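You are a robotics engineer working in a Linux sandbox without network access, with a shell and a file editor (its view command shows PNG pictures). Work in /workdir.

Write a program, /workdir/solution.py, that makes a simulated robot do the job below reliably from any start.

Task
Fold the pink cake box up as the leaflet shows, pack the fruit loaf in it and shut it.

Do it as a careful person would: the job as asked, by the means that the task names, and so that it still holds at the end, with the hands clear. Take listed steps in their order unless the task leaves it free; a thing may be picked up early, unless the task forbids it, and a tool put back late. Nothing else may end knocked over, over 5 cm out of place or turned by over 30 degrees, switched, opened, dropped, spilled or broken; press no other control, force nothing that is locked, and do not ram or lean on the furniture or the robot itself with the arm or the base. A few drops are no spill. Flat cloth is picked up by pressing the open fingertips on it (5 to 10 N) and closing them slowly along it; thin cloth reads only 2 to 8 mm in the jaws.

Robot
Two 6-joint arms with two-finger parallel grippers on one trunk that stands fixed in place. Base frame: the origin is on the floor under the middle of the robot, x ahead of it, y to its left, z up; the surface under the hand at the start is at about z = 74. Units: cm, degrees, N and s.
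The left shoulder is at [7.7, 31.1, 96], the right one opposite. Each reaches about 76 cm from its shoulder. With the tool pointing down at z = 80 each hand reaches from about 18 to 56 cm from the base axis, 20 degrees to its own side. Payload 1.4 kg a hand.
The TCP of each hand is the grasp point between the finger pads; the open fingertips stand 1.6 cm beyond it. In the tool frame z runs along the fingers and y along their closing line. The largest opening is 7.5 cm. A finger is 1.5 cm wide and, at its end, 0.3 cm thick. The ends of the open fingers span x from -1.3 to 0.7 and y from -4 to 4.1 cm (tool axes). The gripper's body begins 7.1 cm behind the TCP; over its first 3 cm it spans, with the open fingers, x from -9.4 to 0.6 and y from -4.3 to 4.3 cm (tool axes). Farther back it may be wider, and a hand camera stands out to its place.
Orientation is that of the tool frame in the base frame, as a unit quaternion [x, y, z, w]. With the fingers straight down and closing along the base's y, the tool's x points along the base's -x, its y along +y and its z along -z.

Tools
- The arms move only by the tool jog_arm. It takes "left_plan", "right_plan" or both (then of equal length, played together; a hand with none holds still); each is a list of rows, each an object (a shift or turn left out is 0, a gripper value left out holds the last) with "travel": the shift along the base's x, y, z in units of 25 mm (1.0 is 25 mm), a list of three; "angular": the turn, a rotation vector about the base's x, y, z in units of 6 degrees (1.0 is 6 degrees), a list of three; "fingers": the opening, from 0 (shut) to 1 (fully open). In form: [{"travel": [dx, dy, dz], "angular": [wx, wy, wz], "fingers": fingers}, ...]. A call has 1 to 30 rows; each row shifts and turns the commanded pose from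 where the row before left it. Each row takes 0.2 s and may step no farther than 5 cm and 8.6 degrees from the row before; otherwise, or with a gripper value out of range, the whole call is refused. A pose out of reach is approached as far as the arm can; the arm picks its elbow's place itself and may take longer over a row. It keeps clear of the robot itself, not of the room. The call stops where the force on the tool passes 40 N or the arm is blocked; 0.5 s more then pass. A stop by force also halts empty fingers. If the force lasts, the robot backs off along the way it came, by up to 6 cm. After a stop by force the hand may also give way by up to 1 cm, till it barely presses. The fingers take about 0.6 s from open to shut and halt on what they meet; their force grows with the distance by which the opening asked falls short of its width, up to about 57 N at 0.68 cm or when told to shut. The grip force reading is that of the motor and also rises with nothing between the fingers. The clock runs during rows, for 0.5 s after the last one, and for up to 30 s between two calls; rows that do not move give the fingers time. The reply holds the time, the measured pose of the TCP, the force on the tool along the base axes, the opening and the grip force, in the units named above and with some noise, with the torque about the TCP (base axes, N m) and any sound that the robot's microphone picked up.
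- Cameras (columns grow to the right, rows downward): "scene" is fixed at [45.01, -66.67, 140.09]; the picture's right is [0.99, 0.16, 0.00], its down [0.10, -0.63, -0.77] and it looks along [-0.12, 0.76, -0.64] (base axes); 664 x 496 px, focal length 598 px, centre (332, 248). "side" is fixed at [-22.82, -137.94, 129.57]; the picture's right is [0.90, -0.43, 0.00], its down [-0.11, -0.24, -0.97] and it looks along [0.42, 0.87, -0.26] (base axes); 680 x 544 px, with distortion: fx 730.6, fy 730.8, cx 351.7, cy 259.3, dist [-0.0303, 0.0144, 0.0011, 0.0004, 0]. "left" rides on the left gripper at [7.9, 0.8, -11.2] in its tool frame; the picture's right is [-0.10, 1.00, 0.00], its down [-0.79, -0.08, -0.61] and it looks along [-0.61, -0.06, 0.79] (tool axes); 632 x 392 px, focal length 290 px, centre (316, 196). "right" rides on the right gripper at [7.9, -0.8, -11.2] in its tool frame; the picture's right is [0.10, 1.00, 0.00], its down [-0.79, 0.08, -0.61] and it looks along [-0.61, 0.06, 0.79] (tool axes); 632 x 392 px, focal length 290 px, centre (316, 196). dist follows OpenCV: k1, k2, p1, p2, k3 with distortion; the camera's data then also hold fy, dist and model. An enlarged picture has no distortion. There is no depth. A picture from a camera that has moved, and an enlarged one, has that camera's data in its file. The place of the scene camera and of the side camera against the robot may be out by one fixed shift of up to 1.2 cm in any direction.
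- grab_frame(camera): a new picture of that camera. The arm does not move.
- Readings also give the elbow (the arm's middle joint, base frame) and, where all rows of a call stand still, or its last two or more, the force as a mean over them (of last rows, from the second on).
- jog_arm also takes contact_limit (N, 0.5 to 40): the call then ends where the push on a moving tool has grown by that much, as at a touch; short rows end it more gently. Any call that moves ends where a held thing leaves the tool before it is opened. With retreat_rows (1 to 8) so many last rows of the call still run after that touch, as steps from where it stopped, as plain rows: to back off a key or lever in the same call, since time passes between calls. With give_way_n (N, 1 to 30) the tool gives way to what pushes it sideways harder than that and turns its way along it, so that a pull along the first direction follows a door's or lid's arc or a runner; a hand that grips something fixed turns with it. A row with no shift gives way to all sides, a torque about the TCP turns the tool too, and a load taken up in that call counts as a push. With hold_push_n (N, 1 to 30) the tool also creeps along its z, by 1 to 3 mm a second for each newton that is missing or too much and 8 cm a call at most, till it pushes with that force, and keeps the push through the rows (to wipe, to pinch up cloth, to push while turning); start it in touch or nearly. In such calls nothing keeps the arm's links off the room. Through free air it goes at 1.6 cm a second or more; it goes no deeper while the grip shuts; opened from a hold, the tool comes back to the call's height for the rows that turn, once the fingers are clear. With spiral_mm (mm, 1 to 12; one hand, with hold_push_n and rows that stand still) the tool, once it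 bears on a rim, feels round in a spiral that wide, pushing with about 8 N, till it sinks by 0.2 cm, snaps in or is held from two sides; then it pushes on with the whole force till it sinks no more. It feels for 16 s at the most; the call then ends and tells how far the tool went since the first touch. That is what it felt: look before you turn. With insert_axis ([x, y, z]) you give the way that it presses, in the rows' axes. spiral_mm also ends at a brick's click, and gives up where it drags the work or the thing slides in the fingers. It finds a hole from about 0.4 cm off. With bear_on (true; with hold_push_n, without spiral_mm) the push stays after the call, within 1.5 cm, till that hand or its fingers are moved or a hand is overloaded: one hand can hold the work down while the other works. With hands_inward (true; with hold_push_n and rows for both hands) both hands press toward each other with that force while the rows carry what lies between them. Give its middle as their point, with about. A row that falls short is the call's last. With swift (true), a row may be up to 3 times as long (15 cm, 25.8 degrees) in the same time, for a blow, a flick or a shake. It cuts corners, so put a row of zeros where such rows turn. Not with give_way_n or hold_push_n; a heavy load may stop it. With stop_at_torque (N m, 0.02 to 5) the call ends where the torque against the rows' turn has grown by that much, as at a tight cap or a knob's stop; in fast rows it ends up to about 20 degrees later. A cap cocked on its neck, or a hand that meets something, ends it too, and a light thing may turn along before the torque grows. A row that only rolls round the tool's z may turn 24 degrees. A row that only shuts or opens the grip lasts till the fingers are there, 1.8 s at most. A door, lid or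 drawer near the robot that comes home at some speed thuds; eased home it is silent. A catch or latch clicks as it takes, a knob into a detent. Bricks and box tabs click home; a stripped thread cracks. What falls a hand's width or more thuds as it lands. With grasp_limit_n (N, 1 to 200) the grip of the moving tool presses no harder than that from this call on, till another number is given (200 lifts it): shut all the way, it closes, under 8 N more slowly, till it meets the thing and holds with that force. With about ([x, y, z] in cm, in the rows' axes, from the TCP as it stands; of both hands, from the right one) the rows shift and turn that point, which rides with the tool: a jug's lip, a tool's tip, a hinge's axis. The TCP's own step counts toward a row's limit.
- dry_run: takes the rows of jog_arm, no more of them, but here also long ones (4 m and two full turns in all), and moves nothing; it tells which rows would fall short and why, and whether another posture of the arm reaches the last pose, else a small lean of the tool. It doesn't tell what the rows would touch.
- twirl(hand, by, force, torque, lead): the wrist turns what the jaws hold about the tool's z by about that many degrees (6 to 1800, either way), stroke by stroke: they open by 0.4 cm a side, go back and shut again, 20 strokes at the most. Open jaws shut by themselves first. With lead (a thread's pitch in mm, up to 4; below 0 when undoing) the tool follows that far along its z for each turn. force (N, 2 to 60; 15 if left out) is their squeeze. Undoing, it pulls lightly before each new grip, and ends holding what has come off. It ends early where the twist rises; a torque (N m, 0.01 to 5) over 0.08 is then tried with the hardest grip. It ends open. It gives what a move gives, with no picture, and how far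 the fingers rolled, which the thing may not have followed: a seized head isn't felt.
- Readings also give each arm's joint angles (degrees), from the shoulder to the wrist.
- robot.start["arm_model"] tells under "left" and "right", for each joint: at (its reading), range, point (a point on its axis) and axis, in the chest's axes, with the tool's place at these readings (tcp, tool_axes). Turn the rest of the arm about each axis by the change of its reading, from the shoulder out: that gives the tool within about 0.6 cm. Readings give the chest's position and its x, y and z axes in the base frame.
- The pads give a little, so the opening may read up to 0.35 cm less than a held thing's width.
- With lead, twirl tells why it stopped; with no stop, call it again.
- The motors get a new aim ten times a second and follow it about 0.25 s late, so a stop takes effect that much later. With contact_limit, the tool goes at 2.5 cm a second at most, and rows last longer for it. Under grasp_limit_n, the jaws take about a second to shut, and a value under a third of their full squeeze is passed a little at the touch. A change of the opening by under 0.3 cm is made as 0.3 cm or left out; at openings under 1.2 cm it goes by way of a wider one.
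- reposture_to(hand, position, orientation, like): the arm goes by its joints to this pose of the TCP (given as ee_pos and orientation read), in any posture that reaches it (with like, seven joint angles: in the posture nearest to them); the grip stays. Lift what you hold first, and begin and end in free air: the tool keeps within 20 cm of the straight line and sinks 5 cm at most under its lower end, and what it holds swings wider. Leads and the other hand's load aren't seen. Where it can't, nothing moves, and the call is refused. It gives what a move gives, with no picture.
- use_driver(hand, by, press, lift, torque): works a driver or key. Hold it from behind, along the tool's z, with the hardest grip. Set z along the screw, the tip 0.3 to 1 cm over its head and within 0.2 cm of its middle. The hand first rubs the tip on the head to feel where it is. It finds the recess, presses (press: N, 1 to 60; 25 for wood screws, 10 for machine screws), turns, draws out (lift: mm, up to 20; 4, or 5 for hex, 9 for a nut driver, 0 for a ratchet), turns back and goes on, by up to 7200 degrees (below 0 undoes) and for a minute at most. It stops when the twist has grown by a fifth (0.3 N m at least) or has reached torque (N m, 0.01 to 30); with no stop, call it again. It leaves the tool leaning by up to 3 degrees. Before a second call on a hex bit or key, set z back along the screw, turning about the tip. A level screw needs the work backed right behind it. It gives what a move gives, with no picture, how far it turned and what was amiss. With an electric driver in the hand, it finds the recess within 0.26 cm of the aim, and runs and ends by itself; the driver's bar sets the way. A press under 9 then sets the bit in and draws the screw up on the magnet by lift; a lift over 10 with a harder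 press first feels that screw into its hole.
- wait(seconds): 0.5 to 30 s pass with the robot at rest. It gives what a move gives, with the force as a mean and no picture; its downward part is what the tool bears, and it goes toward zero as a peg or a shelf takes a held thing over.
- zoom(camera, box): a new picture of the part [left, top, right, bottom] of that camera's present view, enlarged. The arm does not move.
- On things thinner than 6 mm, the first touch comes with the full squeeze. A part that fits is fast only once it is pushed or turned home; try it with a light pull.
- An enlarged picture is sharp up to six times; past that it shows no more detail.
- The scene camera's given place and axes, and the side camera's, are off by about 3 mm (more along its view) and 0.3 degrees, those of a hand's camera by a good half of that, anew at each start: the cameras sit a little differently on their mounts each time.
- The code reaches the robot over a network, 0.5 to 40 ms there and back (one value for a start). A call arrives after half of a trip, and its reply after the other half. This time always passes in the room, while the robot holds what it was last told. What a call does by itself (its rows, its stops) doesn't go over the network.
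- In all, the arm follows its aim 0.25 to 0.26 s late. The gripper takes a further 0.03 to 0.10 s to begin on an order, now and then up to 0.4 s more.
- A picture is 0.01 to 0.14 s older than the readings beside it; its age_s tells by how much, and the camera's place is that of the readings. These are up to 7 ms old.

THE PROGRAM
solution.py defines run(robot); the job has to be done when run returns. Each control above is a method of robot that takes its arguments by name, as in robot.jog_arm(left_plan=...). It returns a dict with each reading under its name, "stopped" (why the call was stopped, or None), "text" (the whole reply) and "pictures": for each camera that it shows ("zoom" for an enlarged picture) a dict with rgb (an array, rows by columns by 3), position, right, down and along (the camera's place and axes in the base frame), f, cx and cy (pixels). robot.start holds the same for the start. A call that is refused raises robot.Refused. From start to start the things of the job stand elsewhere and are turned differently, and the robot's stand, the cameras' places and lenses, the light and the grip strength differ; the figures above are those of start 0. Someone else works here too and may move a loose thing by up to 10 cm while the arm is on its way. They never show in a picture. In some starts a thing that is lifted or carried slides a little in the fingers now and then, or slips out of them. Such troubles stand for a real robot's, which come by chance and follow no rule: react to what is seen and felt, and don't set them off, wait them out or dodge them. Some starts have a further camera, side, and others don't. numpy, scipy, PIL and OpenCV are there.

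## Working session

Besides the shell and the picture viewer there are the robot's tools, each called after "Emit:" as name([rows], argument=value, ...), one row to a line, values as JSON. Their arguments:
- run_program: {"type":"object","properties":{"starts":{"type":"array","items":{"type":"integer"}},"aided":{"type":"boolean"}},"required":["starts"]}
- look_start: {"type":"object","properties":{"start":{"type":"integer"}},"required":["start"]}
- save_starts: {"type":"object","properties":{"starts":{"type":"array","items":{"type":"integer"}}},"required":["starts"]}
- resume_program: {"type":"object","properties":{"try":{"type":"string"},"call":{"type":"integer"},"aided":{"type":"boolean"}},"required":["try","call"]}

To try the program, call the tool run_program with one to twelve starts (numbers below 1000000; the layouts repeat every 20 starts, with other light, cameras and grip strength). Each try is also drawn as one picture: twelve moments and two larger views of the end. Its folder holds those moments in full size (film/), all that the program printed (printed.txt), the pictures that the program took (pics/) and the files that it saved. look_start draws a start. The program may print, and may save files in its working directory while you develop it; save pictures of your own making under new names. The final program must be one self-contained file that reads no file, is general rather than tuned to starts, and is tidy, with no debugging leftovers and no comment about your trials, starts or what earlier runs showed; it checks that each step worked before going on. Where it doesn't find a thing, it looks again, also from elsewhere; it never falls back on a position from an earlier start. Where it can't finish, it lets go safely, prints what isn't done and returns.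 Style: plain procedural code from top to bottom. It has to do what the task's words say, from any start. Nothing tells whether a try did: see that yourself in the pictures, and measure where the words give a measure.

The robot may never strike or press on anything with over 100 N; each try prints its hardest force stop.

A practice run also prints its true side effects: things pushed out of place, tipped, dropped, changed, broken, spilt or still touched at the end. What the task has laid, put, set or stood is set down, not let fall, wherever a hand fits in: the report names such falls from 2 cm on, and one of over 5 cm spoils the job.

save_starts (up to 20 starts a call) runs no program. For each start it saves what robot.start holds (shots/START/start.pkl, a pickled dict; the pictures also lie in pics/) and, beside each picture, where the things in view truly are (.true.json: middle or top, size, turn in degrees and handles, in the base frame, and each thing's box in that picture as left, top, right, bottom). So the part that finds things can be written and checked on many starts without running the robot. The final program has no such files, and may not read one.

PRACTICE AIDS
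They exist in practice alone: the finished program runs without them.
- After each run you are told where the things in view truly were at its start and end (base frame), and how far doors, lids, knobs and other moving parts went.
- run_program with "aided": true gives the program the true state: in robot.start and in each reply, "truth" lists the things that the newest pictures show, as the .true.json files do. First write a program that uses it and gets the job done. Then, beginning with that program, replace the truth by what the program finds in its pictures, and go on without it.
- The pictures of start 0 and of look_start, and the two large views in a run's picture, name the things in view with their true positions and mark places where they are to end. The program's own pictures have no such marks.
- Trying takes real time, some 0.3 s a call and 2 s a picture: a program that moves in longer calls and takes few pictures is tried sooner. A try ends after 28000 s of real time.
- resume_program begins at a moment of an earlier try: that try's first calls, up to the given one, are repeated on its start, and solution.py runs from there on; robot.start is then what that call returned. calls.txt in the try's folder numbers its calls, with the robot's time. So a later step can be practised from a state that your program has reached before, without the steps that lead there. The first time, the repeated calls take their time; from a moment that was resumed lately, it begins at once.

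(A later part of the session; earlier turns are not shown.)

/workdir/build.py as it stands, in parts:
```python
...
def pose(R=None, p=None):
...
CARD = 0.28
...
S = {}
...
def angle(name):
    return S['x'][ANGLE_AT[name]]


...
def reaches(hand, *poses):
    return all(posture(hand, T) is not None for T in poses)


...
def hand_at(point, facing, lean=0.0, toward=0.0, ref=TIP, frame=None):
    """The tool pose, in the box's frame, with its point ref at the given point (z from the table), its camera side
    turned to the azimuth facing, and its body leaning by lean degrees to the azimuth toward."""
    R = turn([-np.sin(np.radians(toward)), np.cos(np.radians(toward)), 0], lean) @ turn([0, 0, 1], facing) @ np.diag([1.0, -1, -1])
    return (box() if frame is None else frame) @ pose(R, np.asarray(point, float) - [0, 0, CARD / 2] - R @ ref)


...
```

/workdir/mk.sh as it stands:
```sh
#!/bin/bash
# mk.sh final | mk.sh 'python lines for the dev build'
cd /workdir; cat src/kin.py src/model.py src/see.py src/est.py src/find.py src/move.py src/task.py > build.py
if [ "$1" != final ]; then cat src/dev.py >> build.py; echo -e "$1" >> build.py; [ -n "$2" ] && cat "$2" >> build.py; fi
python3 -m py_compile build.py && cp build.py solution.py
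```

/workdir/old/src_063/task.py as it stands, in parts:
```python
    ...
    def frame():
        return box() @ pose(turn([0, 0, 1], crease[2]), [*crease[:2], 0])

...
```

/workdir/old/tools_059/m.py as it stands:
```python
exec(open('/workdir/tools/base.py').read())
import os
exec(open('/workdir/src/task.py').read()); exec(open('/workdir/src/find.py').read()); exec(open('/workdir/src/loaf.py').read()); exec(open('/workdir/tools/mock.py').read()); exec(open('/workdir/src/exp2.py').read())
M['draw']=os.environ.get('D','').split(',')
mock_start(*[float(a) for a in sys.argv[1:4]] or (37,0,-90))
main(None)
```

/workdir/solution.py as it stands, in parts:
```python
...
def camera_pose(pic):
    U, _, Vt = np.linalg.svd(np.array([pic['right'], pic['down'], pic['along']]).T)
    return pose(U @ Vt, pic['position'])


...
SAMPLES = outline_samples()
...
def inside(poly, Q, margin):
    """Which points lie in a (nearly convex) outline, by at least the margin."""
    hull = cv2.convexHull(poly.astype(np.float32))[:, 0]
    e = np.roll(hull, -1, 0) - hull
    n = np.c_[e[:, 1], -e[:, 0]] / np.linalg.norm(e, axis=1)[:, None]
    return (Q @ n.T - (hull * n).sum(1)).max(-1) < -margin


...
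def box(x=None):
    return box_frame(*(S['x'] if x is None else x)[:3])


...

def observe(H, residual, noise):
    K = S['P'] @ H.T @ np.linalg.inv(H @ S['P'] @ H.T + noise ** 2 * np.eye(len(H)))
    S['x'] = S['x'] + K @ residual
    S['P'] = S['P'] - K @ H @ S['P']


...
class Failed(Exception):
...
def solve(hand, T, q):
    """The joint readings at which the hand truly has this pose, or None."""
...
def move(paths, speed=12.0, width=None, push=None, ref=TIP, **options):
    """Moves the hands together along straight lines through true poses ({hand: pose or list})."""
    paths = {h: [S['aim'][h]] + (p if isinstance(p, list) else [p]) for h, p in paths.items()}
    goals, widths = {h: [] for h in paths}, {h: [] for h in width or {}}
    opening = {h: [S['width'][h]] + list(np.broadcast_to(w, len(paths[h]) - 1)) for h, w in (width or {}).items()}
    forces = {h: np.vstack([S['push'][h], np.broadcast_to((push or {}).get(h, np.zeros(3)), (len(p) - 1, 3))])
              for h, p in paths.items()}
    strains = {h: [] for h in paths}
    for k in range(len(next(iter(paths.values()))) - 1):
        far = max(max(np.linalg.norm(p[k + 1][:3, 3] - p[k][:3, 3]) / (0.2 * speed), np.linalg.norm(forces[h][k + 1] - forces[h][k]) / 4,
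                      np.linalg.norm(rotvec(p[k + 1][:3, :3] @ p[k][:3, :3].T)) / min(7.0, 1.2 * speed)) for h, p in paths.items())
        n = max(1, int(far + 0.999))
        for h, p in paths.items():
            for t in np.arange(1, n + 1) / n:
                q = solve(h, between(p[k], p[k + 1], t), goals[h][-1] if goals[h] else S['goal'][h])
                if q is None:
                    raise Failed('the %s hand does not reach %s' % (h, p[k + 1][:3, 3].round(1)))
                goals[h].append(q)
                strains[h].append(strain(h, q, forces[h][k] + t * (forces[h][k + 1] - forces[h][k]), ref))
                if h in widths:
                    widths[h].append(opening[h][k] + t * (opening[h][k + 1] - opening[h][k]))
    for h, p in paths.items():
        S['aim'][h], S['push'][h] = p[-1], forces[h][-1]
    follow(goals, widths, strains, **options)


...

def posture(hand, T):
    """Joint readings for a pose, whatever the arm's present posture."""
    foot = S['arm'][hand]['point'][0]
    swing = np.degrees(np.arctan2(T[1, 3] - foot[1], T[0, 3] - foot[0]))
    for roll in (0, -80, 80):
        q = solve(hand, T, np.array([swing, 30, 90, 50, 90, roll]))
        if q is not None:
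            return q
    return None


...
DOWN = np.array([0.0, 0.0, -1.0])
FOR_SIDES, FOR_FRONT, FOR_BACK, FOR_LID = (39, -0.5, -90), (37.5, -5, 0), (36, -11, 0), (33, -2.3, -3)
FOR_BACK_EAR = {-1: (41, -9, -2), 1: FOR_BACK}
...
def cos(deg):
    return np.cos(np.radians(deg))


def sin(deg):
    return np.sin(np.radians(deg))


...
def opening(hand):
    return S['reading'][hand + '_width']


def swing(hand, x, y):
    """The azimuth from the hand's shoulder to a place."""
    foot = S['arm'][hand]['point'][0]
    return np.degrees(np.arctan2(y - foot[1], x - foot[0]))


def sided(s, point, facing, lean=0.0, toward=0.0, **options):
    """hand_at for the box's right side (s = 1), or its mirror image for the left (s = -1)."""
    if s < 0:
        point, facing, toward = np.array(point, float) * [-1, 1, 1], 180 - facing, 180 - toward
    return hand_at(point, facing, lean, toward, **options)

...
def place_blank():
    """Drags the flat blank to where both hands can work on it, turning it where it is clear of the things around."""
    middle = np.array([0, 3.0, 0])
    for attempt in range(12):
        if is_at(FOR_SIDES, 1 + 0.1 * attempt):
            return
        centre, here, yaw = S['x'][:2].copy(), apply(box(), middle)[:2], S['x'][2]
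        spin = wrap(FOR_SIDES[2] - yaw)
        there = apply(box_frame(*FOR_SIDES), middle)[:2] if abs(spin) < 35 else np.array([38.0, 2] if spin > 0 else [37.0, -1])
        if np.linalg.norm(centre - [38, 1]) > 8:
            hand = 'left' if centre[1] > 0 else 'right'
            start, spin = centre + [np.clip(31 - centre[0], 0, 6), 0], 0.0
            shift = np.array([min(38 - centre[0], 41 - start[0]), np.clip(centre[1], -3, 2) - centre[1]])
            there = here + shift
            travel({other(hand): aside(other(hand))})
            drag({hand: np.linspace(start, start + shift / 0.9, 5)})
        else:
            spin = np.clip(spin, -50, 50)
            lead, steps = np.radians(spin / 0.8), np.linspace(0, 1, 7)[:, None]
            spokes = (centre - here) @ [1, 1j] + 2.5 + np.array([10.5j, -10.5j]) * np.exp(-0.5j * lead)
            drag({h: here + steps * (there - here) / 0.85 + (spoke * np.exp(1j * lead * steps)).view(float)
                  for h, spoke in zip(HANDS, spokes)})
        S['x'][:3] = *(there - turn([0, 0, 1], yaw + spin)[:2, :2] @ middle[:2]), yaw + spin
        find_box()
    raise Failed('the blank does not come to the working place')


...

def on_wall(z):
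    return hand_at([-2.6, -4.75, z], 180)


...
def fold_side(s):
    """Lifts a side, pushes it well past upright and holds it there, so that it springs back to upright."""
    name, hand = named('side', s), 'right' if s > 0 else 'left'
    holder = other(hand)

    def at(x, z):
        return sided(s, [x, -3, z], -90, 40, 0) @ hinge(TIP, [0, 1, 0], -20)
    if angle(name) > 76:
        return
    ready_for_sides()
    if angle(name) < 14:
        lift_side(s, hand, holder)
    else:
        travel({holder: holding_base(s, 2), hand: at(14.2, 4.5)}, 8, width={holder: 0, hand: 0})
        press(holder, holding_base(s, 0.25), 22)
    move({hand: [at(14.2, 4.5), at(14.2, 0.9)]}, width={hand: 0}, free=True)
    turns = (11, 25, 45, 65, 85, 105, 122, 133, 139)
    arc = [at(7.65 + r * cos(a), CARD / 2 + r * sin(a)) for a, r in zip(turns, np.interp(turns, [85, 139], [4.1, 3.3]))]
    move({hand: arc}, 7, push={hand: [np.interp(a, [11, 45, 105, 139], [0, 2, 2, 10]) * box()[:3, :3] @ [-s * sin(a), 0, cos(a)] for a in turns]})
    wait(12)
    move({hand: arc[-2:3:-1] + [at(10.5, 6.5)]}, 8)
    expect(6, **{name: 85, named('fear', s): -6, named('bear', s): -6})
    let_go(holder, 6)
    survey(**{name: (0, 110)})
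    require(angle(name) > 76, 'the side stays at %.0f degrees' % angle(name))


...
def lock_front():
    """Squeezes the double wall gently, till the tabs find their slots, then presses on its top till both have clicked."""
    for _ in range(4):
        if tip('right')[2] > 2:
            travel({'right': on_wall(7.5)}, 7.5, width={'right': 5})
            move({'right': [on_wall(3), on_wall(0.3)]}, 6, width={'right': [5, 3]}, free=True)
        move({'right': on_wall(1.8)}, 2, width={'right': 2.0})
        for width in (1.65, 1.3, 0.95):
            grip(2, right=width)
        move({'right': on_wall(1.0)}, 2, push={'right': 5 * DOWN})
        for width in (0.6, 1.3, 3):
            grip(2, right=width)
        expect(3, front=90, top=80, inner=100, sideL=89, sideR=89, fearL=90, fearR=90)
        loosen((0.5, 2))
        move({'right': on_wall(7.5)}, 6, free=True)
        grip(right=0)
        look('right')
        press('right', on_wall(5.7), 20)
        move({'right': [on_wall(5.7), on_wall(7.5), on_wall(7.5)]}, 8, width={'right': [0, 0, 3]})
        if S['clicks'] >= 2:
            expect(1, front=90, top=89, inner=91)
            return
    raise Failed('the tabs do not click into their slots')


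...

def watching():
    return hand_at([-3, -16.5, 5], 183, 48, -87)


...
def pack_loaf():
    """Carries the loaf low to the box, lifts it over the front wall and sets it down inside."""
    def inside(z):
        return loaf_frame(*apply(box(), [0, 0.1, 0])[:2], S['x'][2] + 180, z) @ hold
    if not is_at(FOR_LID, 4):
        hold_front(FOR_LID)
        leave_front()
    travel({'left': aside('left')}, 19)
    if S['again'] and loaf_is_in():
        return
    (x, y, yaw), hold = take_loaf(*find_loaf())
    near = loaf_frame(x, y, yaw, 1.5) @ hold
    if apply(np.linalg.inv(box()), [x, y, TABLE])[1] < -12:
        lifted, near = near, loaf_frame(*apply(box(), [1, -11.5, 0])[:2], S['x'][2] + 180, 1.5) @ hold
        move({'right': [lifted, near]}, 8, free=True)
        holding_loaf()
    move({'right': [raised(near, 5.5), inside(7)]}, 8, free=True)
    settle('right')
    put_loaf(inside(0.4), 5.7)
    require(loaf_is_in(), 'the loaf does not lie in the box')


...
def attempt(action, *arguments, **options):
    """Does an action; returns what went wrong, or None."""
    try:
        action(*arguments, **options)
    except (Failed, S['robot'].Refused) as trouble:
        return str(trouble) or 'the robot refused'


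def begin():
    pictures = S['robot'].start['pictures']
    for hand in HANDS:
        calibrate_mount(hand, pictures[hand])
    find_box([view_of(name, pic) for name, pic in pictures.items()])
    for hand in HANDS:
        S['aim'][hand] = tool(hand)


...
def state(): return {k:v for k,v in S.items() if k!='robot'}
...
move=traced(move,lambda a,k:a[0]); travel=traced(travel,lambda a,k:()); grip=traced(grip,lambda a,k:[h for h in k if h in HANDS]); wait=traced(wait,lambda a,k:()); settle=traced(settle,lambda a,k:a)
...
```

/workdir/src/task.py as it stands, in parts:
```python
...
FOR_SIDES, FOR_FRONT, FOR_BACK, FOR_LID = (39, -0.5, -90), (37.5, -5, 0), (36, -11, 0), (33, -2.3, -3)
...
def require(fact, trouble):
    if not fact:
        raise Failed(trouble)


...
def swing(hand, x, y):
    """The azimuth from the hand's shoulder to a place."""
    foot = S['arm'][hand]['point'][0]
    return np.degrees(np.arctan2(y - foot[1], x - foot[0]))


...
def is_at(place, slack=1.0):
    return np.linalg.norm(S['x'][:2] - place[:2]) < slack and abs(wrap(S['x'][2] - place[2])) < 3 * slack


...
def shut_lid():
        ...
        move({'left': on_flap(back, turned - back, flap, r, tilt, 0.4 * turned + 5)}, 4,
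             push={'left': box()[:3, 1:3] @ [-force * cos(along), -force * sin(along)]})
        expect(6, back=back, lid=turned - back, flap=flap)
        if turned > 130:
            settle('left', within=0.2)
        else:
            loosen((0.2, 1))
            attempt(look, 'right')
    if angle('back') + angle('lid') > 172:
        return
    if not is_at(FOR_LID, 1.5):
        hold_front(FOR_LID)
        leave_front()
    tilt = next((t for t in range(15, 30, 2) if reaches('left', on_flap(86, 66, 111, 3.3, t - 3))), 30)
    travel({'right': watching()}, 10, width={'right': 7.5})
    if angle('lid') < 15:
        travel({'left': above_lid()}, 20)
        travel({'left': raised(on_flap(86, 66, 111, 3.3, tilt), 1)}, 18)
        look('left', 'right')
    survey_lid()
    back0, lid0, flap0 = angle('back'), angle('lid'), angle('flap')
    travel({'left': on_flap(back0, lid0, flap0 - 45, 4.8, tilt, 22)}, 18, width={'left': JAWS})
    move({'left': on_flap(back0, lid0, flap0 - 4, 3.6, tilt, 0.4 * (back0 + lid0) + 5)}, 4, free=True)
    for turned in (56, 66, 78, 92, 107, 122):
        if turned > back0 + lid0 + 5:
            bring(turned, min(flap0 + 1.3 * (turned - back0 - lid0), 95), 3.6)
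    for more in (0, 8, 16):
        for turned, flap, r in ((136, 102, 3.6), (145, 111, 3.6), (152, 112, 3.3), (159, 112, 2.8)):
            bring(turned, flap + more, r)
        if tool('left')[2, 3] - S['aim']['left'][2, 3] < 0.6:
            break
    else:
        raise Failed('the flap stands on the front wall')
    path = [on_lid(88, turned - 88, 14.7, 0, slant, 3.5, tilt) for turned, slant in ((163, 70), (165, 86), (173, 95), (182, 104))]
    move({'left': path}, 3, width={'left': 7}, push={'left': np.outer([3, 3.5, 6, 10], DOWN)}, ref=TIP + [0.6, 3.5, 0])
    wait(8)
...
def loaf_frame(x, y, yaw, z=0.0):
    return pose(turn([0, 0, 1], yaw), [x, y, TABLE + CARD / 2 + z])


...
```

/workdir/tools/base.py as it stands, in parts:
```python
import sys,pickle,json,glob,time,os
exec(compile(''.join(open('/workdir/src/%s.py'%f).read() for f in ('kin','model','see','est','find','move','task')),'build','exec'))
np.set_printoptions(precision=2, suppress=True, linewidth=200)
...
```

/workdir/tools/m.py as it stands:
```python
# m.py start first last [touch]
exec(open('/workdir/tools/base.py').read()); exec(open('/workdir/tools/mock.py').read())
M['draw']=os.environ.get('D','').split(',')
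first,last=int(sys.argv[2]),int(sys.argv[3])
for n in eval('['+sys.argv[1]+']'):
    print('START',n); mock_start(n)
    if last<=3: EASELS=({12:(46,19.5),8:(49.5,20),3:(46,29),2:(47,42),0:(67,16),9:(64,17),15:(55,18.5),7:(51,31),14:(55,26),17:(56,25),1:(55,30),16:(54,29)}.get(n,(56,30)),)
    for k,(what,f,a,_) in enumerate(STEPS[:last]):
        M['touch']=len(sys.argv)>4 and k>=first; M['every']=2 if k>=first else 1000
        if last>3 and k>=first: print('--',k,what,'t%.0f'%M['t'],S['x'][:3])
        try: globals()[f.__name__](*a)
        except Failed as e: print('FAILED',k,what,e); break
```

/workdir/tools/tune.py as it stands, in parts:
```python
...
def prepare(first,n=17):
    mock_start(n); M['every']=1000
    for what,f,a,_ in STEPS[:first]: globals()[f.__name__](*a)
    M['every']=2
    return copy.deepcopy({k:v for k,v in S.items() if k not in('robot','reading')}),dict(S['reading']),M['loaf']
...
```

View /workdir/v/a.png

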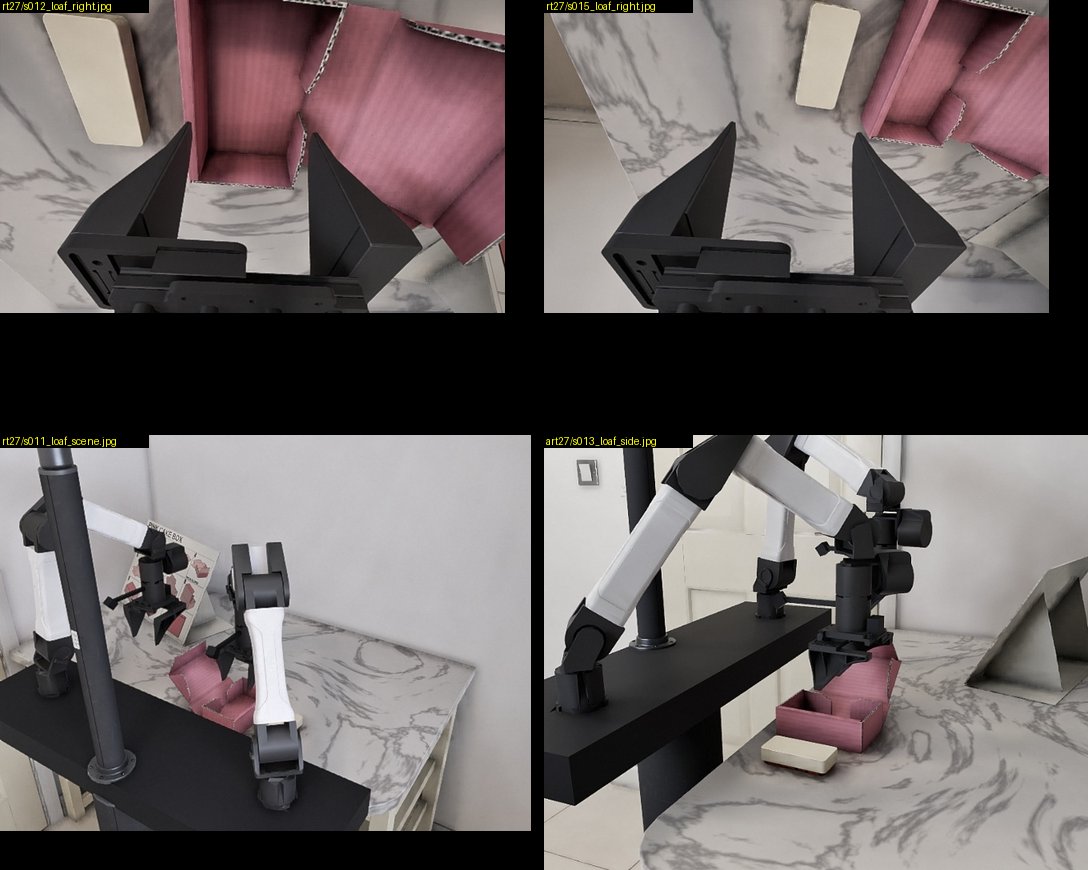

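```bash
cd /workdir && python3 - <<'E'
p='src/task.py'; s=open(p).read()
old="""    if angle('back') + angle('lid') > 172:
        return
    if not is_at(FOR_LID, 1.5):
"""
new="""    if angle('back') + angle('lid') > 172:
        return
    require(angle('lid') < 40, 'the lid has sprung open, and its wings now catch on the back ears')
    if not is_at(FOR_LID, 1.5):
"""
assert old in s; s=s.replace(old,new)
old="((136, 102, 3.6), (145, 111, 3.6), (152, 112, 3.3), (159, 112, 2.8))"
new="((136, 103, 3.6), (145, 113, 3.6), (152, 114, 3.3), (159, 114, 2.8))"
assert old in s; s=s.replace(old,new)
open(p,'w').write(s)
E
./mk.sh "pass"; cat > /tmp/reach.py <<'E'
exec(open('/workdir/tools/tune.py').read())
saved=prepare(1); S.update(copy.deepcopy(saved[0])); S['reading']=dict(saved[1])
def can(x,y,yaw):
    home = swing('right', x, y) + 180
    yaw = home + (yaw - home + 90) % 180 - 90
    for lean in range(0,40,5):
        H=hand_at([0.6, 0, 0.8 + 0.03 * lean], 0, lean, home - yaw, frame=pose(p=[0, 0, CARD / 2]))
        if reaches('right', *(loaf_frame(x, y, yaw, z) @ H for z in (0, 9))): return lean
    return -1
for y in (10,2,-6,-14,-22,-30,-38):
    print('%4d'%y,' '.join('%3d'%(lambda l:-1 if min(l)<0 else max(l))([can(x,y,w) for w in (0,45,90,135)]) for x in range(20,68,4)))
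print('    ',' '.join('%3d'%x for x in range(20,68,4)))
E
python3 /tmp/reach.py
```

```text
  10   0   0   0   0   5  15  20  25  30  -1  -1  -1
   2   0   0   0   0   0   0   5  15  20  30  35  -1
  -6   0   0   0   0   0   0   0   5  10  20  25  35
 -14   0   0   0   0   0   0   0   0   5  10  20  30
 -22   0   0   0   0   0   0   0   0   0  10  15  25
 -30   0   0   0   0   0   0   0   0   0   5  15  25
 -38   0   0   0   0   0   0   0   0   0  10  15  25
      20  24  28  32  36  40  44  48  52  56  60  64
```

```bash
cd /workdir && ./mk.sh final && cat src/kin.py src/model.py src/see.py; python3 - <<'E'
import ast,re
src=open('/workdir/solution.py').read(); t=ast.parse(src)
names=[n.name for n in t.body if isinstance(n,(ast.FunctionDef,ast.ClassDef))]+[x.id for n in t.body if isinstance(n,ast.Assign) for tt in n.targets for x in ast.walk(tt) if isinstance(x,ast.Name)]
used={}
for n in ast.walk(t):
    if isinstance(n,ast.Name) and isinstance(n.ctx,ast.Load): used[n.id]=used.get(n.id,0)+1
print('UNUSED',[n for n in names if n not in used]); print('DUP',{n for n in names if names.count(n)>1})
print('LONG',[(i+1,len(l)) for i,l in enumerate(src.splitlines()) if len(l)>140], len(src.splitlines()))
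print(re.findall(r'.*(?:open\(|truth|pickle|print\().*',src))
E
python3 -m pyflakes solution.py 2>&1 | head
```

```text
import re

import cv2
import numpy as np
from scipy.spatial.transform import Rotation as Rot

HANDS = ('left', 'right')
JOINTS = [0, 1, 3, 4, 5, 6]


def pose(R=None, p=None):
    T = np.eye(4)
    if R is not None:
        T[:3, :3] = R
    if p is not None:
        T[:3, 3] = p
    return T


def turn(axis, deg):
    a = np.asarray(axis, float)
    a = a / np.linalg.norm(a)
    K = np.array([[0, -a[2], a[1]], [a[2], 0, -a[0]], [-a[1], a[0], 0]])
    t = np.radians(deg)
    return np.eye(3) + np.sin(t) * K + (1 - np.cos(t)) * K @ K


def hinge(point, axis, deg):
    R = turn(axis, deg)
    return pose(R, np.asarray(point) - R @ np.asarray(point, float))


def rotvec(R):
    return Rot.from_matrix(R).as_rotvec(degrees=True)


def read_pose(r, hand):
    return pose(Rot.from_quat(r[hand + '_orientation']).as_matrix(), r[hand + '_ee_pos'])


def read_joints(r, hand):
    return np.array(r[hand + '_joint angles'], float)[JOINTS]


def load_arm(start, hand):
    m = start['arm_model'][hand]
    C = np.array(start['chest axes'], float).T
    o = np.array(start['chest position'], float)
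    U, _, Vt = np.linalg.svd(C @ np.array(m['tool_axes'], float).T)
    axes = np.array(m['axis'], float)[JOINTS] @ C.T
    return {'at': np.array(m['at'])[JOINTS], 'range': np.array(m['range'])[JOINTS],
            'point': np.array(m['point'])[JOINTS] @ C.T + o,
            'axis': axes / np.linalg.norm(axes, axis=1)[:, None],
            'tool': pose(U @ Vt, C @ np.array(m['tcp']) + o)}


def forward(arm, q, jac=False):
    T = np.eye(4)
    pts, axs = [], []
    for p, a, d in zip(arm['point'], arm['axis'], q - arm['at']):
        pts.append(T[:3, :3] @ p + T[:3, 3])
        axs.append(T[:3, :3] @ a)
        T = T @ hinge(p, a, d)
    T = T @ arm['tool']
    if not jac:
        return T
    axs = np.array(axs)
    return T, np.vstack([np.radians(np.cross(axs, T[:3, 3] - np.array(pts))).T, axs.T]), np.array(pts)


def inverse(arm, T, q):
    q = np.array(q, float)
    for _ in range(40):
        F, J, _ = forward(arm, q, True)
        e = np.r_[T[:3, 3] - F[:3, 3], rotvec(T[:3, :3] @ F[:3, :3].T)]
        if np.abs(e).max() < 1e-3:
            break
        step = np.linalg.solve(J.T @ J + 1e-4 * np.eye(6), J.T @ e)
        q += step * min(1, 20 / np.abs(step).max())
    return q, np.abs(e).max()

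TABLE = 74.0
CARD = 0.28


def sym(half):
    return half + [(-x, y) for x, y in half[::-1]]


def make_panels():
    """Panels of the flat blank in its own frame (x to its right side, y to the lid, z from mid-card):
    parent, a point on the crease, the crease's axis, outline."""
    P = {'base': (None, None, None, sym([(7.65, -5.15), (7.65, 5.15)])),
         'front': ('base', (0, -5.15), (-1, 0), sym([(7.8, -10.45), (7.8, -5.15)])),
         'top': ('front', (0, -10.45), (-1, 0), sym([(7.4, -11.13), (7.4, -10.45)])),
         'inner': ('top', (0, -11.13), (-1, 0),
                   sym([(2.35, -16.25), (2.55, -16.55), (5.75, -16.55), (5.95, -16.25), (7.1, -16.25), (7.35, -11.13)])),
         'back': ('base', (0, 5.15), (1, 0), sym([(7.68, 5.15), (7.68, 10.46)])),
         'lid': ('back', (0, 10.46), (1, 0), sym([(7.25, 10.46), (7.25, 19.8)])),
         'flap': ('lid', (0, 19.8), (1, 0), sym([(6.7, 19.8), (5.6, 24.3)]))}
    wing = [(7.25, 11.15), (8.2, 11.3), (9.1, 11.9), (10.0, 12.85), (10.9, 14.25), (11.8, 16.15), (11.8, 17.4), (7.25, 19.1)]
    for s, n in ((1, 'R'), (-1, 'L')):
        P['side' + n] = ('base', (7.65 * s, 0), (0, -s), [(s * x, y) for x, y in
                         [(7.65, -4.85), (12.97, -4.85), (12.97, 4.85), (7.65, 4.85)]])
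        P['wing' + n] = ('lid', (7.22 * s, 0), (0, -s), [(s * x, y) for x, y in wing])
        for t, m in ((-1, 'fear'), (1, 'bear')):
            P[m + n] = ('side' + n, (0, 4.82 * t), (t, 0), [(s * x, t * y) for x, y in
                        [(7.98, 4.85), (12.8, 4.85), (12.8, 8.85), (11.85, 10.83), (7.98, 10.83)]])
    out = {}
    for name, (parent, point, axis, poly) in P.items():
        poly = np.array(poly, float)
        if cv2.contourArea(poly.astype(np.float32), True) < 0:
            poly = poly[::-1]
        out[name] = {'parent': parent, 'poly': poly,
                     'point': parent and np.r_[point, 0.0], 'axis': parent and np.r_[axis, 0.0]}
    return out


PANELS = make_panels()
CREASES = [n for n in PANELS if n != 'base']
SLOTS = [np.array([(a, -4.75), (a, -4.3), (b, -4.3), (b, -4.75)]) for a, b in ((2.38, 6.03), (-6.03, -2.38))]


def box_frame(x, y, yaw):
    return pose(turn([0, 0, 1], yaw), [x, y, TABLE + CARD / 2])


def panel_frames(B, angles):
    F = {'base': B}
    for n in CREASES:
        p = PANELS[n]
        F[n] = F[p['parent']] @ hinge(p['point'], p['axis'], angles.get(n, 0.0))
    return F


def apply(T, P):
    return np.asarray(P, float) @ T[:3, :3].T + T[:3, 3]


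def camera_pose(pic):
    U, _, Vt = np.linalg.svd(np.array([pic['right'], pic['down'], pic['along']]).T)
    return pose(U @ Vt, pic['position'])


def project(pic, C, P):
    Q = (np.asarray(P, float) - C[:3, 3]) @ C[:3, :3]
    z = np.maximum(Q[..., 2], 0.5)
    return np.stack([pic['cx'] + pic['f'] * Q[..., 0] / z, pic['cy'] + pic['f'] * Q[..., 1] / z], -1) - 0.5


def outline_samples(step=0.45):
    """Points along the panels' outlines: (panel, place, outward normal, is it a cut edge)."""
    out = {}
    for name, p in PANELS.items():
        rows = []
        for poly in [p['poly']] + (SLOTS if name == 'base' else []):
            for a, b in zip(poly, np.roll(poly, -1, 0)):
                L = np.linalg.norm(b - a)
                n = np.array([b[1] - a[1], a[0] - b[0]]) / L
                k = int(L / step)
                for t in (np.arange(k) + 0.5) / max(k, 1):
                    x = a + t * (b - a)
                    probe = tuple(x + 0.12 * n)
                    joined = poly is p['poly'] and any(
                        (o == p['parent'] or PANELS[o]['parent'] == name) and
                        cv2.pointPolygonTest(PANELS[o]['poly'].astype(np.float32), probe, False) > 0 for o in PANELS)
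                    rows.append([*x, *n, not joined])
        out[name] = np.array(rows)
    return out


SAMPLES = outline_samples()
def make_view(pic, C=None):
    """A picture with its colour maps: 'pink' is red minus green after white balance."""
    rgb = pic['rgb'].astype(np.float32)
    soft = cv2.GaussianBlur(rgb, (0, 0), 1.2) + 4
    a, b = np.log(soft[..., 0] / soft[..., 1]), np.log(soft[..., 2] / soft[..., 1])
    grey = (soft[..., 1] > 60) & (a < 0.17)
    a0, b0 = (np.median(a[grey]), np.median(b[grey])) if grey.mean() > 0.03 else (0.05, -0.03)
    a, b = a - a0, b - b0
    pink = cv2.GaussianBlur(rgb[..., 0] * np.float32(np.exp(-a0)) - rgb[..., 1], (0, 0), 0.8)
    mask = (a > 0.15) & (b > -0.02) & (pink > 14)
    return {'pic': pic, 'C': camera_pose(pic) if C is None else C, 'pink': pink, 'mask': mask,
            'grey': cv2.GaussianBlur(rgb.mean(2), (0, 0), 0.8), 'crust': (a > 0.35) & (b < -0.2),
            'dark': soft.max(2) < 75, 'hidden': np.zeros(mask.shape, bool)}


def inside(poly, Q, margin):
    """Which points lie in a (nearly convex) outline, by at least the margin."""
    hull = cv2.convexHull(poly.astype(np.float32))[:, 0]
    e = np.roll(hull, -1, 0) - hull
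    n = np.c_[e[:, 1], -e[:, 0]] / np.linalg.norm(e, axis=1)[:, None]
    return (Q @ n.T - (hull * n).sum(1)).max(-1) < -margin


def covered(F, eye, X, own, margin=-0.1):
    """Which points are hidden from the eye by another panel."""
    out = np.zeros(len(X), bool)
    for name, T in F.items():
        if name == own:
            continue
        e = (eye - T[:3, 3]) @ T[:3, :3]
        Q = (X - T[:3, 3]) @ T[:3, :3]
        far = Q[:, 2] * np.sign(e[2]) < 0
        if far.any():
            t = e[2] / (e[2] - Q[far, 2])
            out[far] |= inside(PANELS[name]['poly'], e[:2] + t[:, None] * (Q[far, :2] - e[:2]), margin)
    return out


def visible_outline(view, F):
    """Outline points that the view should show: panel index, place on the panel, pixel, outward normal in the picture."""
    eye, (h, w) = view['C'][:3, 3], view['mask'].shape
    rows = []
    for k, (name, S) in enumerate(SAMPLES.items()):
        T = F[name]
        e = (eye - T[:3, 3]) @ T[:3, :3]
        L = np.c_[S[:, :2], np.full(len(S), np.sign(e[2]) * CARD / 2)]
        X = apply(T, L)
        keep = (S[:, 4] > 0) & (np.abs(e[2]) > 0.15 * np.linalg.norm(e - L, axis=1)) & ((X - eye) @ view['C'][:3, 2] > 3)
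        keep[keep] = ~covered(F, eye, X[keep], name)
        L, X, N = L[keep], X[keep], np.c_[S[keep, 2:4], np.zeros(keep.sum())] @ T[:3, :3].T
        u = project(view['pic'], view['C'], X)
        t = project(view['pic'], view['C'], X + 0.05 * np.cross(T[:3, 2], N)) - u
        n = np.c_[t[:, 1], -t[:, 0]] / np.linalg.norm(t, axis=1)[:, None]
        n *= np.sign(((project(view['pic'], view['C'], X + 0.05 * N) - u) * n).sum(1))[:, None]
        rows.append(np.c_[np.full(len(L), k), L, u, n])
    R = np.vstack(rows)
    R = R[(R[:, 4] > 3) & (R[:, 4] < w - 4) & (R[:, 5] > 3) & (R[:, 5] < h - 4)]
    return R[~view['hidden'][R[:, 5].astype(int), R[:, 4].astype(int)]]


def profiles(image, u, n, offsets, border=cv2.BORDER_REPLICATE):
    P = (u[:, None] + offsets[None, :, None] * n[:, None]).astype(np.float32)
    return cv2.remap(image, P[..., 0], P[..., 1], cv2.INTER_LINEAR, borderMode=border)


def match_outline(view, F, reach):
    """For each outline point the nearest place along its normal where the pink ends."""
    R = visible_outline(view, F)
    if not len(R):
        return R, np.zeros((0, 2)), np.zeros(0, bool)
    u, n = R[:, 4:6], R[:, 6:8]
    t = np.c_[-n[:, 1], n[:, 0]]
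    d = np.arange(-reach - 3.0, reach + 3.01, 0.5)
    P = sum(profiles(view['pink'], u + s * t, n, d) for s in (-1.5, 0, 1.5)) / 3
    M = profiles(view['mask'].astype(np.float32), u, n, d)
    H = profiles(view['hidden'].astype(np.float32), u, n, d)
    drop = P[:, 3:-9] - P[:, 9:-3]
    edge = np.where((M[:, :-12] > 0.5) & (H[:, 6:-6] < 0.5) & (drop > 0.3 * P[:, 3:-9]) & (drop > 8), drop, 0)
    peak = np.zeros_like(edge)
    peak[:, 1:-1] = np.where((drop[:, 1:-1] >= drop[:, :-2]) & (drop[:, 1:-1] > drop[:, 2:]), edge[:, 1:-1], 0)
    d = d[6:-6]
    j = np.argmax(np.minimum(peak, 25) / (1 + (2 * d / reach) ** 2), 1).clip(1, len(d) - 2)
    i = np.arange(len(R))
    l, c, r = drop[i, j - 1], drop[i, j], drop[i, j + 1]
    shift = d[j] + 0.25 * ((l - r) / np.minimum(l - 2 * c + r, -1e-3)).clip(-1, 1)
    return R, u + shift[:, None] * n, peak[i, j] > 0


def descends(name, root):
    return name is not None and (name == root or descends(PANELS[name]['parent'], root))


MOVED_BY = {n: np.array([descends(m, n) for m in PANELS]) for n in CREASES}


def render(view, F, shrink=1):
    h, w = view['mask'].shape
    out = np.zeros((h // shrink, w // shrink), np.uint8)
    for name, T in F.items():
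        poly = PANELS[name]['poly']
        u = (project(view['pic'], view['C'], apply(T, np.c_[poly, np.zeros(len(poly))])) + 0.5) / shrink - 0.5
        cv2.fillPoly(out, [np.round(u.clip(-1e4, 1e4) * 8).astype(np.int32)], 1, shift=3)
    return out
UNUSED ['run']
DUP set()
LONG [(1076, 146)] 1577
["            print('Could not %s: %s. Not done: %s.' % (what, trouble, ', '.join(s[0] for s in STEPS[k:])))", "    print('The box is folded, packed and shut.')"]
python3.13: No module named pyflakes
```

```bash
cd /workdir && mkdir -p old/src_099 && cp src/*.py old/src_099/ && python3 - <<'E'
def edit(f,*pairs):
    p='src/%s.py'%f; s=open(p).read()
    for a,b in pairs:
        assert s.count(a)==1,(f,a,s.count(a)); s=s.replace(a,b)
    open(p,'w').write(s)
edit('kin',
 ("import re\n\nimport cv2",'''"""Folds the pink cake box from its flat blank, packs the fruit loaf in it and shuts it.

A model of the blank is fitted to the pink outlines in the pictures, together with the errors of arms and cameras,
and every move is planned in the box's frame: x to its right side, y to its lid, z up. Units: cm, degrees, N.
"""
import re

import cv2'''),
 ("HANDS = ('left', 'right')\n","# ---------------------------------------------------------------- poses and arm kinematics\n\nHANDS = ('left', 'right')\n"),
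 ("def hinge(point, axis, deg):\n",'def hinge(point, axis, deg):\n    """The turn about an axis through a point."""\n'),
 ("def load_arm(start, hand):\n",'def load_arm(start, hand):\n    """The six joints that move, in the base frame."""\n'),
 ("def forward(arm, q, jac=False):\n",'def forward(arm, q, jac=False):\n    """The tool\'s pose at joint angles q; with jac also the Jacobian and the joints\' places."""\n'),
 ("def inverse(arm, T, q):\n",'def inverse(arm, T, q):\n    """The joint angles near q for a tool pose, and by how much they miss it."""\n'))
edit('model',
 ("\nTABLE = 74.0\n","\n\n# ---------------------------------------------------------------- the blank\n\nTABLE = 74.0\n"),
 ("def panel_frames(B, angles):\n",'def panel_frames(B, angles):\n    """Each panel\'s frame, for a base at B and these crease angles."""\n'))
edit('see',
 ("def make_view(pic, C=None):\n","\n\n# ---------------------------------------------------------------- outlines in pictures\n\ndef make_view(pic):\n"),
 ("'C': camera_pose(pic) if C is None else C, ","'C': camera_pose(pic), "),
 ("def profiles(image, u, n, offsets, border=cv2.BORDER_REPLICATE):\n",'def profiles(image, u, n, offsets):\n    """The image sampled along the directions n through the pixels u."""\n'),
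 ("borderMode=border","borderMode=cv2.BORDER_REPLICATE"),
 ("for k, (name, S) in enumerate(SAMPLES.items()):","for k, (name, edge) in enumerate(SAMPLES.items()):"),
 ("L = np.c_[S[:, :2], np.full(len(S), np","L = np.c_[edge[:, :2], np.full(len(edge), np"),
 ("keep = (S[:, 4] > 0)","keep = (edge[:, 4] > 0)"),
 ("np.c_[S[keep, 2:4]","np.c_[edge[keep, 2:4]"),
 ("def render(view, F, shrink=1):\n",'def render(view, F, shrink=1):\n    """The box\'s silhouette in a view."""\n'))
edit('est',
 ("def observe(H, residual, noise):\n",'def observe(H, residual, noise):\n    """A Kalman update of the estimate."""\n'),
 ("S = {}\n","# The program's state. S['x'] is the estimate: the box's (x, y, yaw), then the parts named below; S['P'] is its covariance.\nS = {}\n"))
edit('move',
 ("    opening = {h: [S['width'][h]]","    jaws = {h: [S['width'][h]]"),
 ("widths[h].append(opening[h][k] + t * (opening[h][k + 1] - opening[h][k]))","widths[h].append(jaws[h][k] + t * (jaws[h][k + 1] - jaws[h][k]))"),
 ('''    """Moves the hands together along straight lines through true poses ({hand: pose or list})."""''',
  '''    """Moves the hands together along straight lines through true poses ({hand: pose or list}).
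    width and push give a hand's opening, and the force that its point ref is to exert, at each pose."""'''),
 ('''def posture(hand, T):
    """Joint readings for a pose, whatever the arm's present posture."""
    foot = S['arm'][hand]['point'][0]
    swing = np.degrees(np.arctan2(T[1, 3] - foot[1], T[0, 3] - foot[0]))
    for roll in (0, -80, 80):
        q = solve(hand, T, np.array([swing, 30, 90, 50, 90, roll]))
''','''def swing(hand, x, y):
    """The azimuth from the hand's shoulder to a place."""
    foot = S['arm'][hand]['point'][0]
    return np.degrees(np.arctan2(y - foot[1], x - foot[0]))


def posture(hand, T):
    """Joint readings for a pose, whatever the arm's present posture."""
    for roll in (0, -80, 80):
        q = solve(hand, T, np.array([swing(hand, *T[:2, 3]), 30, 90, 50, 90, roll]))
'''))
edit('task',
 ('''def swing(hand, x, y):
    """The azimuth from the hand's shoulder to a place."""
    foot = S['arm'][hand]['point'][0]
    return np.degrees(np.arctan2(y - foot[1], x - foot[0]))


''',''),
 ("    for attempt in range(12):\n        if is_at(FOR_SIDES, 1 + 0.1 * attempt):","    for drags in range(12):\n        if is_at(FOR_SIDES, 1 + 0.1 * drags):"),
 ("    def inside(z):\n","    def within(z):\n"),("inside(7)","within(7)"),("inside(0.4)","within(0.4)"),
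 ("    move({hand: arc}, 7, push={hand: [np.interp(a, [11, 45, 105, 139], [0, 2, 2, 10]) * box()[:3, :3] @ [-s * sin(a), 0, cos(a)] for a in turns]})\n",
  "    forces = [np.interp(a, [11, 45, 105, 139], [0, 2, 2, 10]) * box()[:3, :3] @ [-s * sin(a), 0, cos(a)] for a in turns]\n    move({hand: arc}, 7, push={hand: forces})\n"),
 ('''    """Squeezes the double wall gently, till the tabs find their slots, then presses on its top till both have clicked."""''',
  '''    """Squeezes the double wall gently and strokes it down, so that the tabs find their slots, then presses on its top;
    again till both tabs have clicked."""'''),
 ("FOR_SIDES, FOR_FRONT, FOR_BACK, FOR_LID =","# Where the box is brought (x, y, yaw) for both hands to reach each fold.\nFOR_SIDES, FOR_FRONT, FOR_BACK, FOR_LID ="),
 ("except (Failed, S['robot'].Refused) as trouble:","except (Failed, S['robot'].Refused, np.linalg.LinAlgError) as trouble:"),
 ("def begin():\n",'def begin():\n    """Finds how the cameras sit on the hands, and where the blank lies."""\n'),
 ("def on_wall(z):\n",'def on_wall(z):\n    """The pose of a hand astride the front wall, its fingertips at a height."""\n'),
 ("def watching():\n",'def watching():\n    """Where the right hand\'s camera sees the box from the front, clear of the left hand."""\n'))
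E
./mk.sh "pass" && python3 tools/m.py 17 0 16 2>&1 | tail -4; ./mk.sh final; sed -n 1,16p solution.py; grep -n -B3 -A2 "^# ------" solution.py | grep -v "^--$" | sed -n '7,30p'; md5sum solution.py
```

```text
-- 14 pack the loaf t455 [33.  -2.3 -3. ]
-- 15 shut the lid t478 [33.  -2.3 -3. ]
 shut_lid:1398         t492 limit 3.8 lj4;  
 survey_lid:1272       t496 limit 7.2 lj4;  
"""Folds the pink cake box from its flat blank, packs the fruit loaf in it and shuts it.

A model of the blank is fitted to the pink outlines in the pictures, together with the errors of arms and cameras,
and every move is planned in the box's frame: x to its right side, y to its lid, z up. Units: cm, degrees, N.
"""
import re

import cv2
import numpy as np
from scipy.spatial.transform import Rotation as Rot

# ---------------------------------------------------------------- poses and arm kinematics

HANDS = ('left', 'right')
JOINTS = [0, 1, 3, 4, 5, 6]

91-    return q, np.abs(e).max()
92-
93-
94:# ---------------------------------------------------------------- the blank
95-
96-TABLE = 74.0
187-SAMPLES = outline_samples()
188-
189-
190:# ---------------------------------------------------------------- outlines in pictures
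191-
192-def make_view(pic):
296-    return out
297-
298-
299:# ---------------------------------------------------------------- one estimate of box, creases, arm errors and cameras
300-
301-# The program's state. S['x'] is the estimate: the box's (x, y, yaw), then the parts named below; S['P'] is its covariance.
473-    return view_of(name, robot.zoom(camera=name, box=[float(a) for a in (u - w, v - h, u + w, v + h)])['pictures']['zoom'])
474-
475-
476:# ---------------------------------------------------------------- finding the box and the loaf
477-
478-CELL = 0.5
faf98e8d119fb4cdfa35d50068f25ecf  solution.py
```

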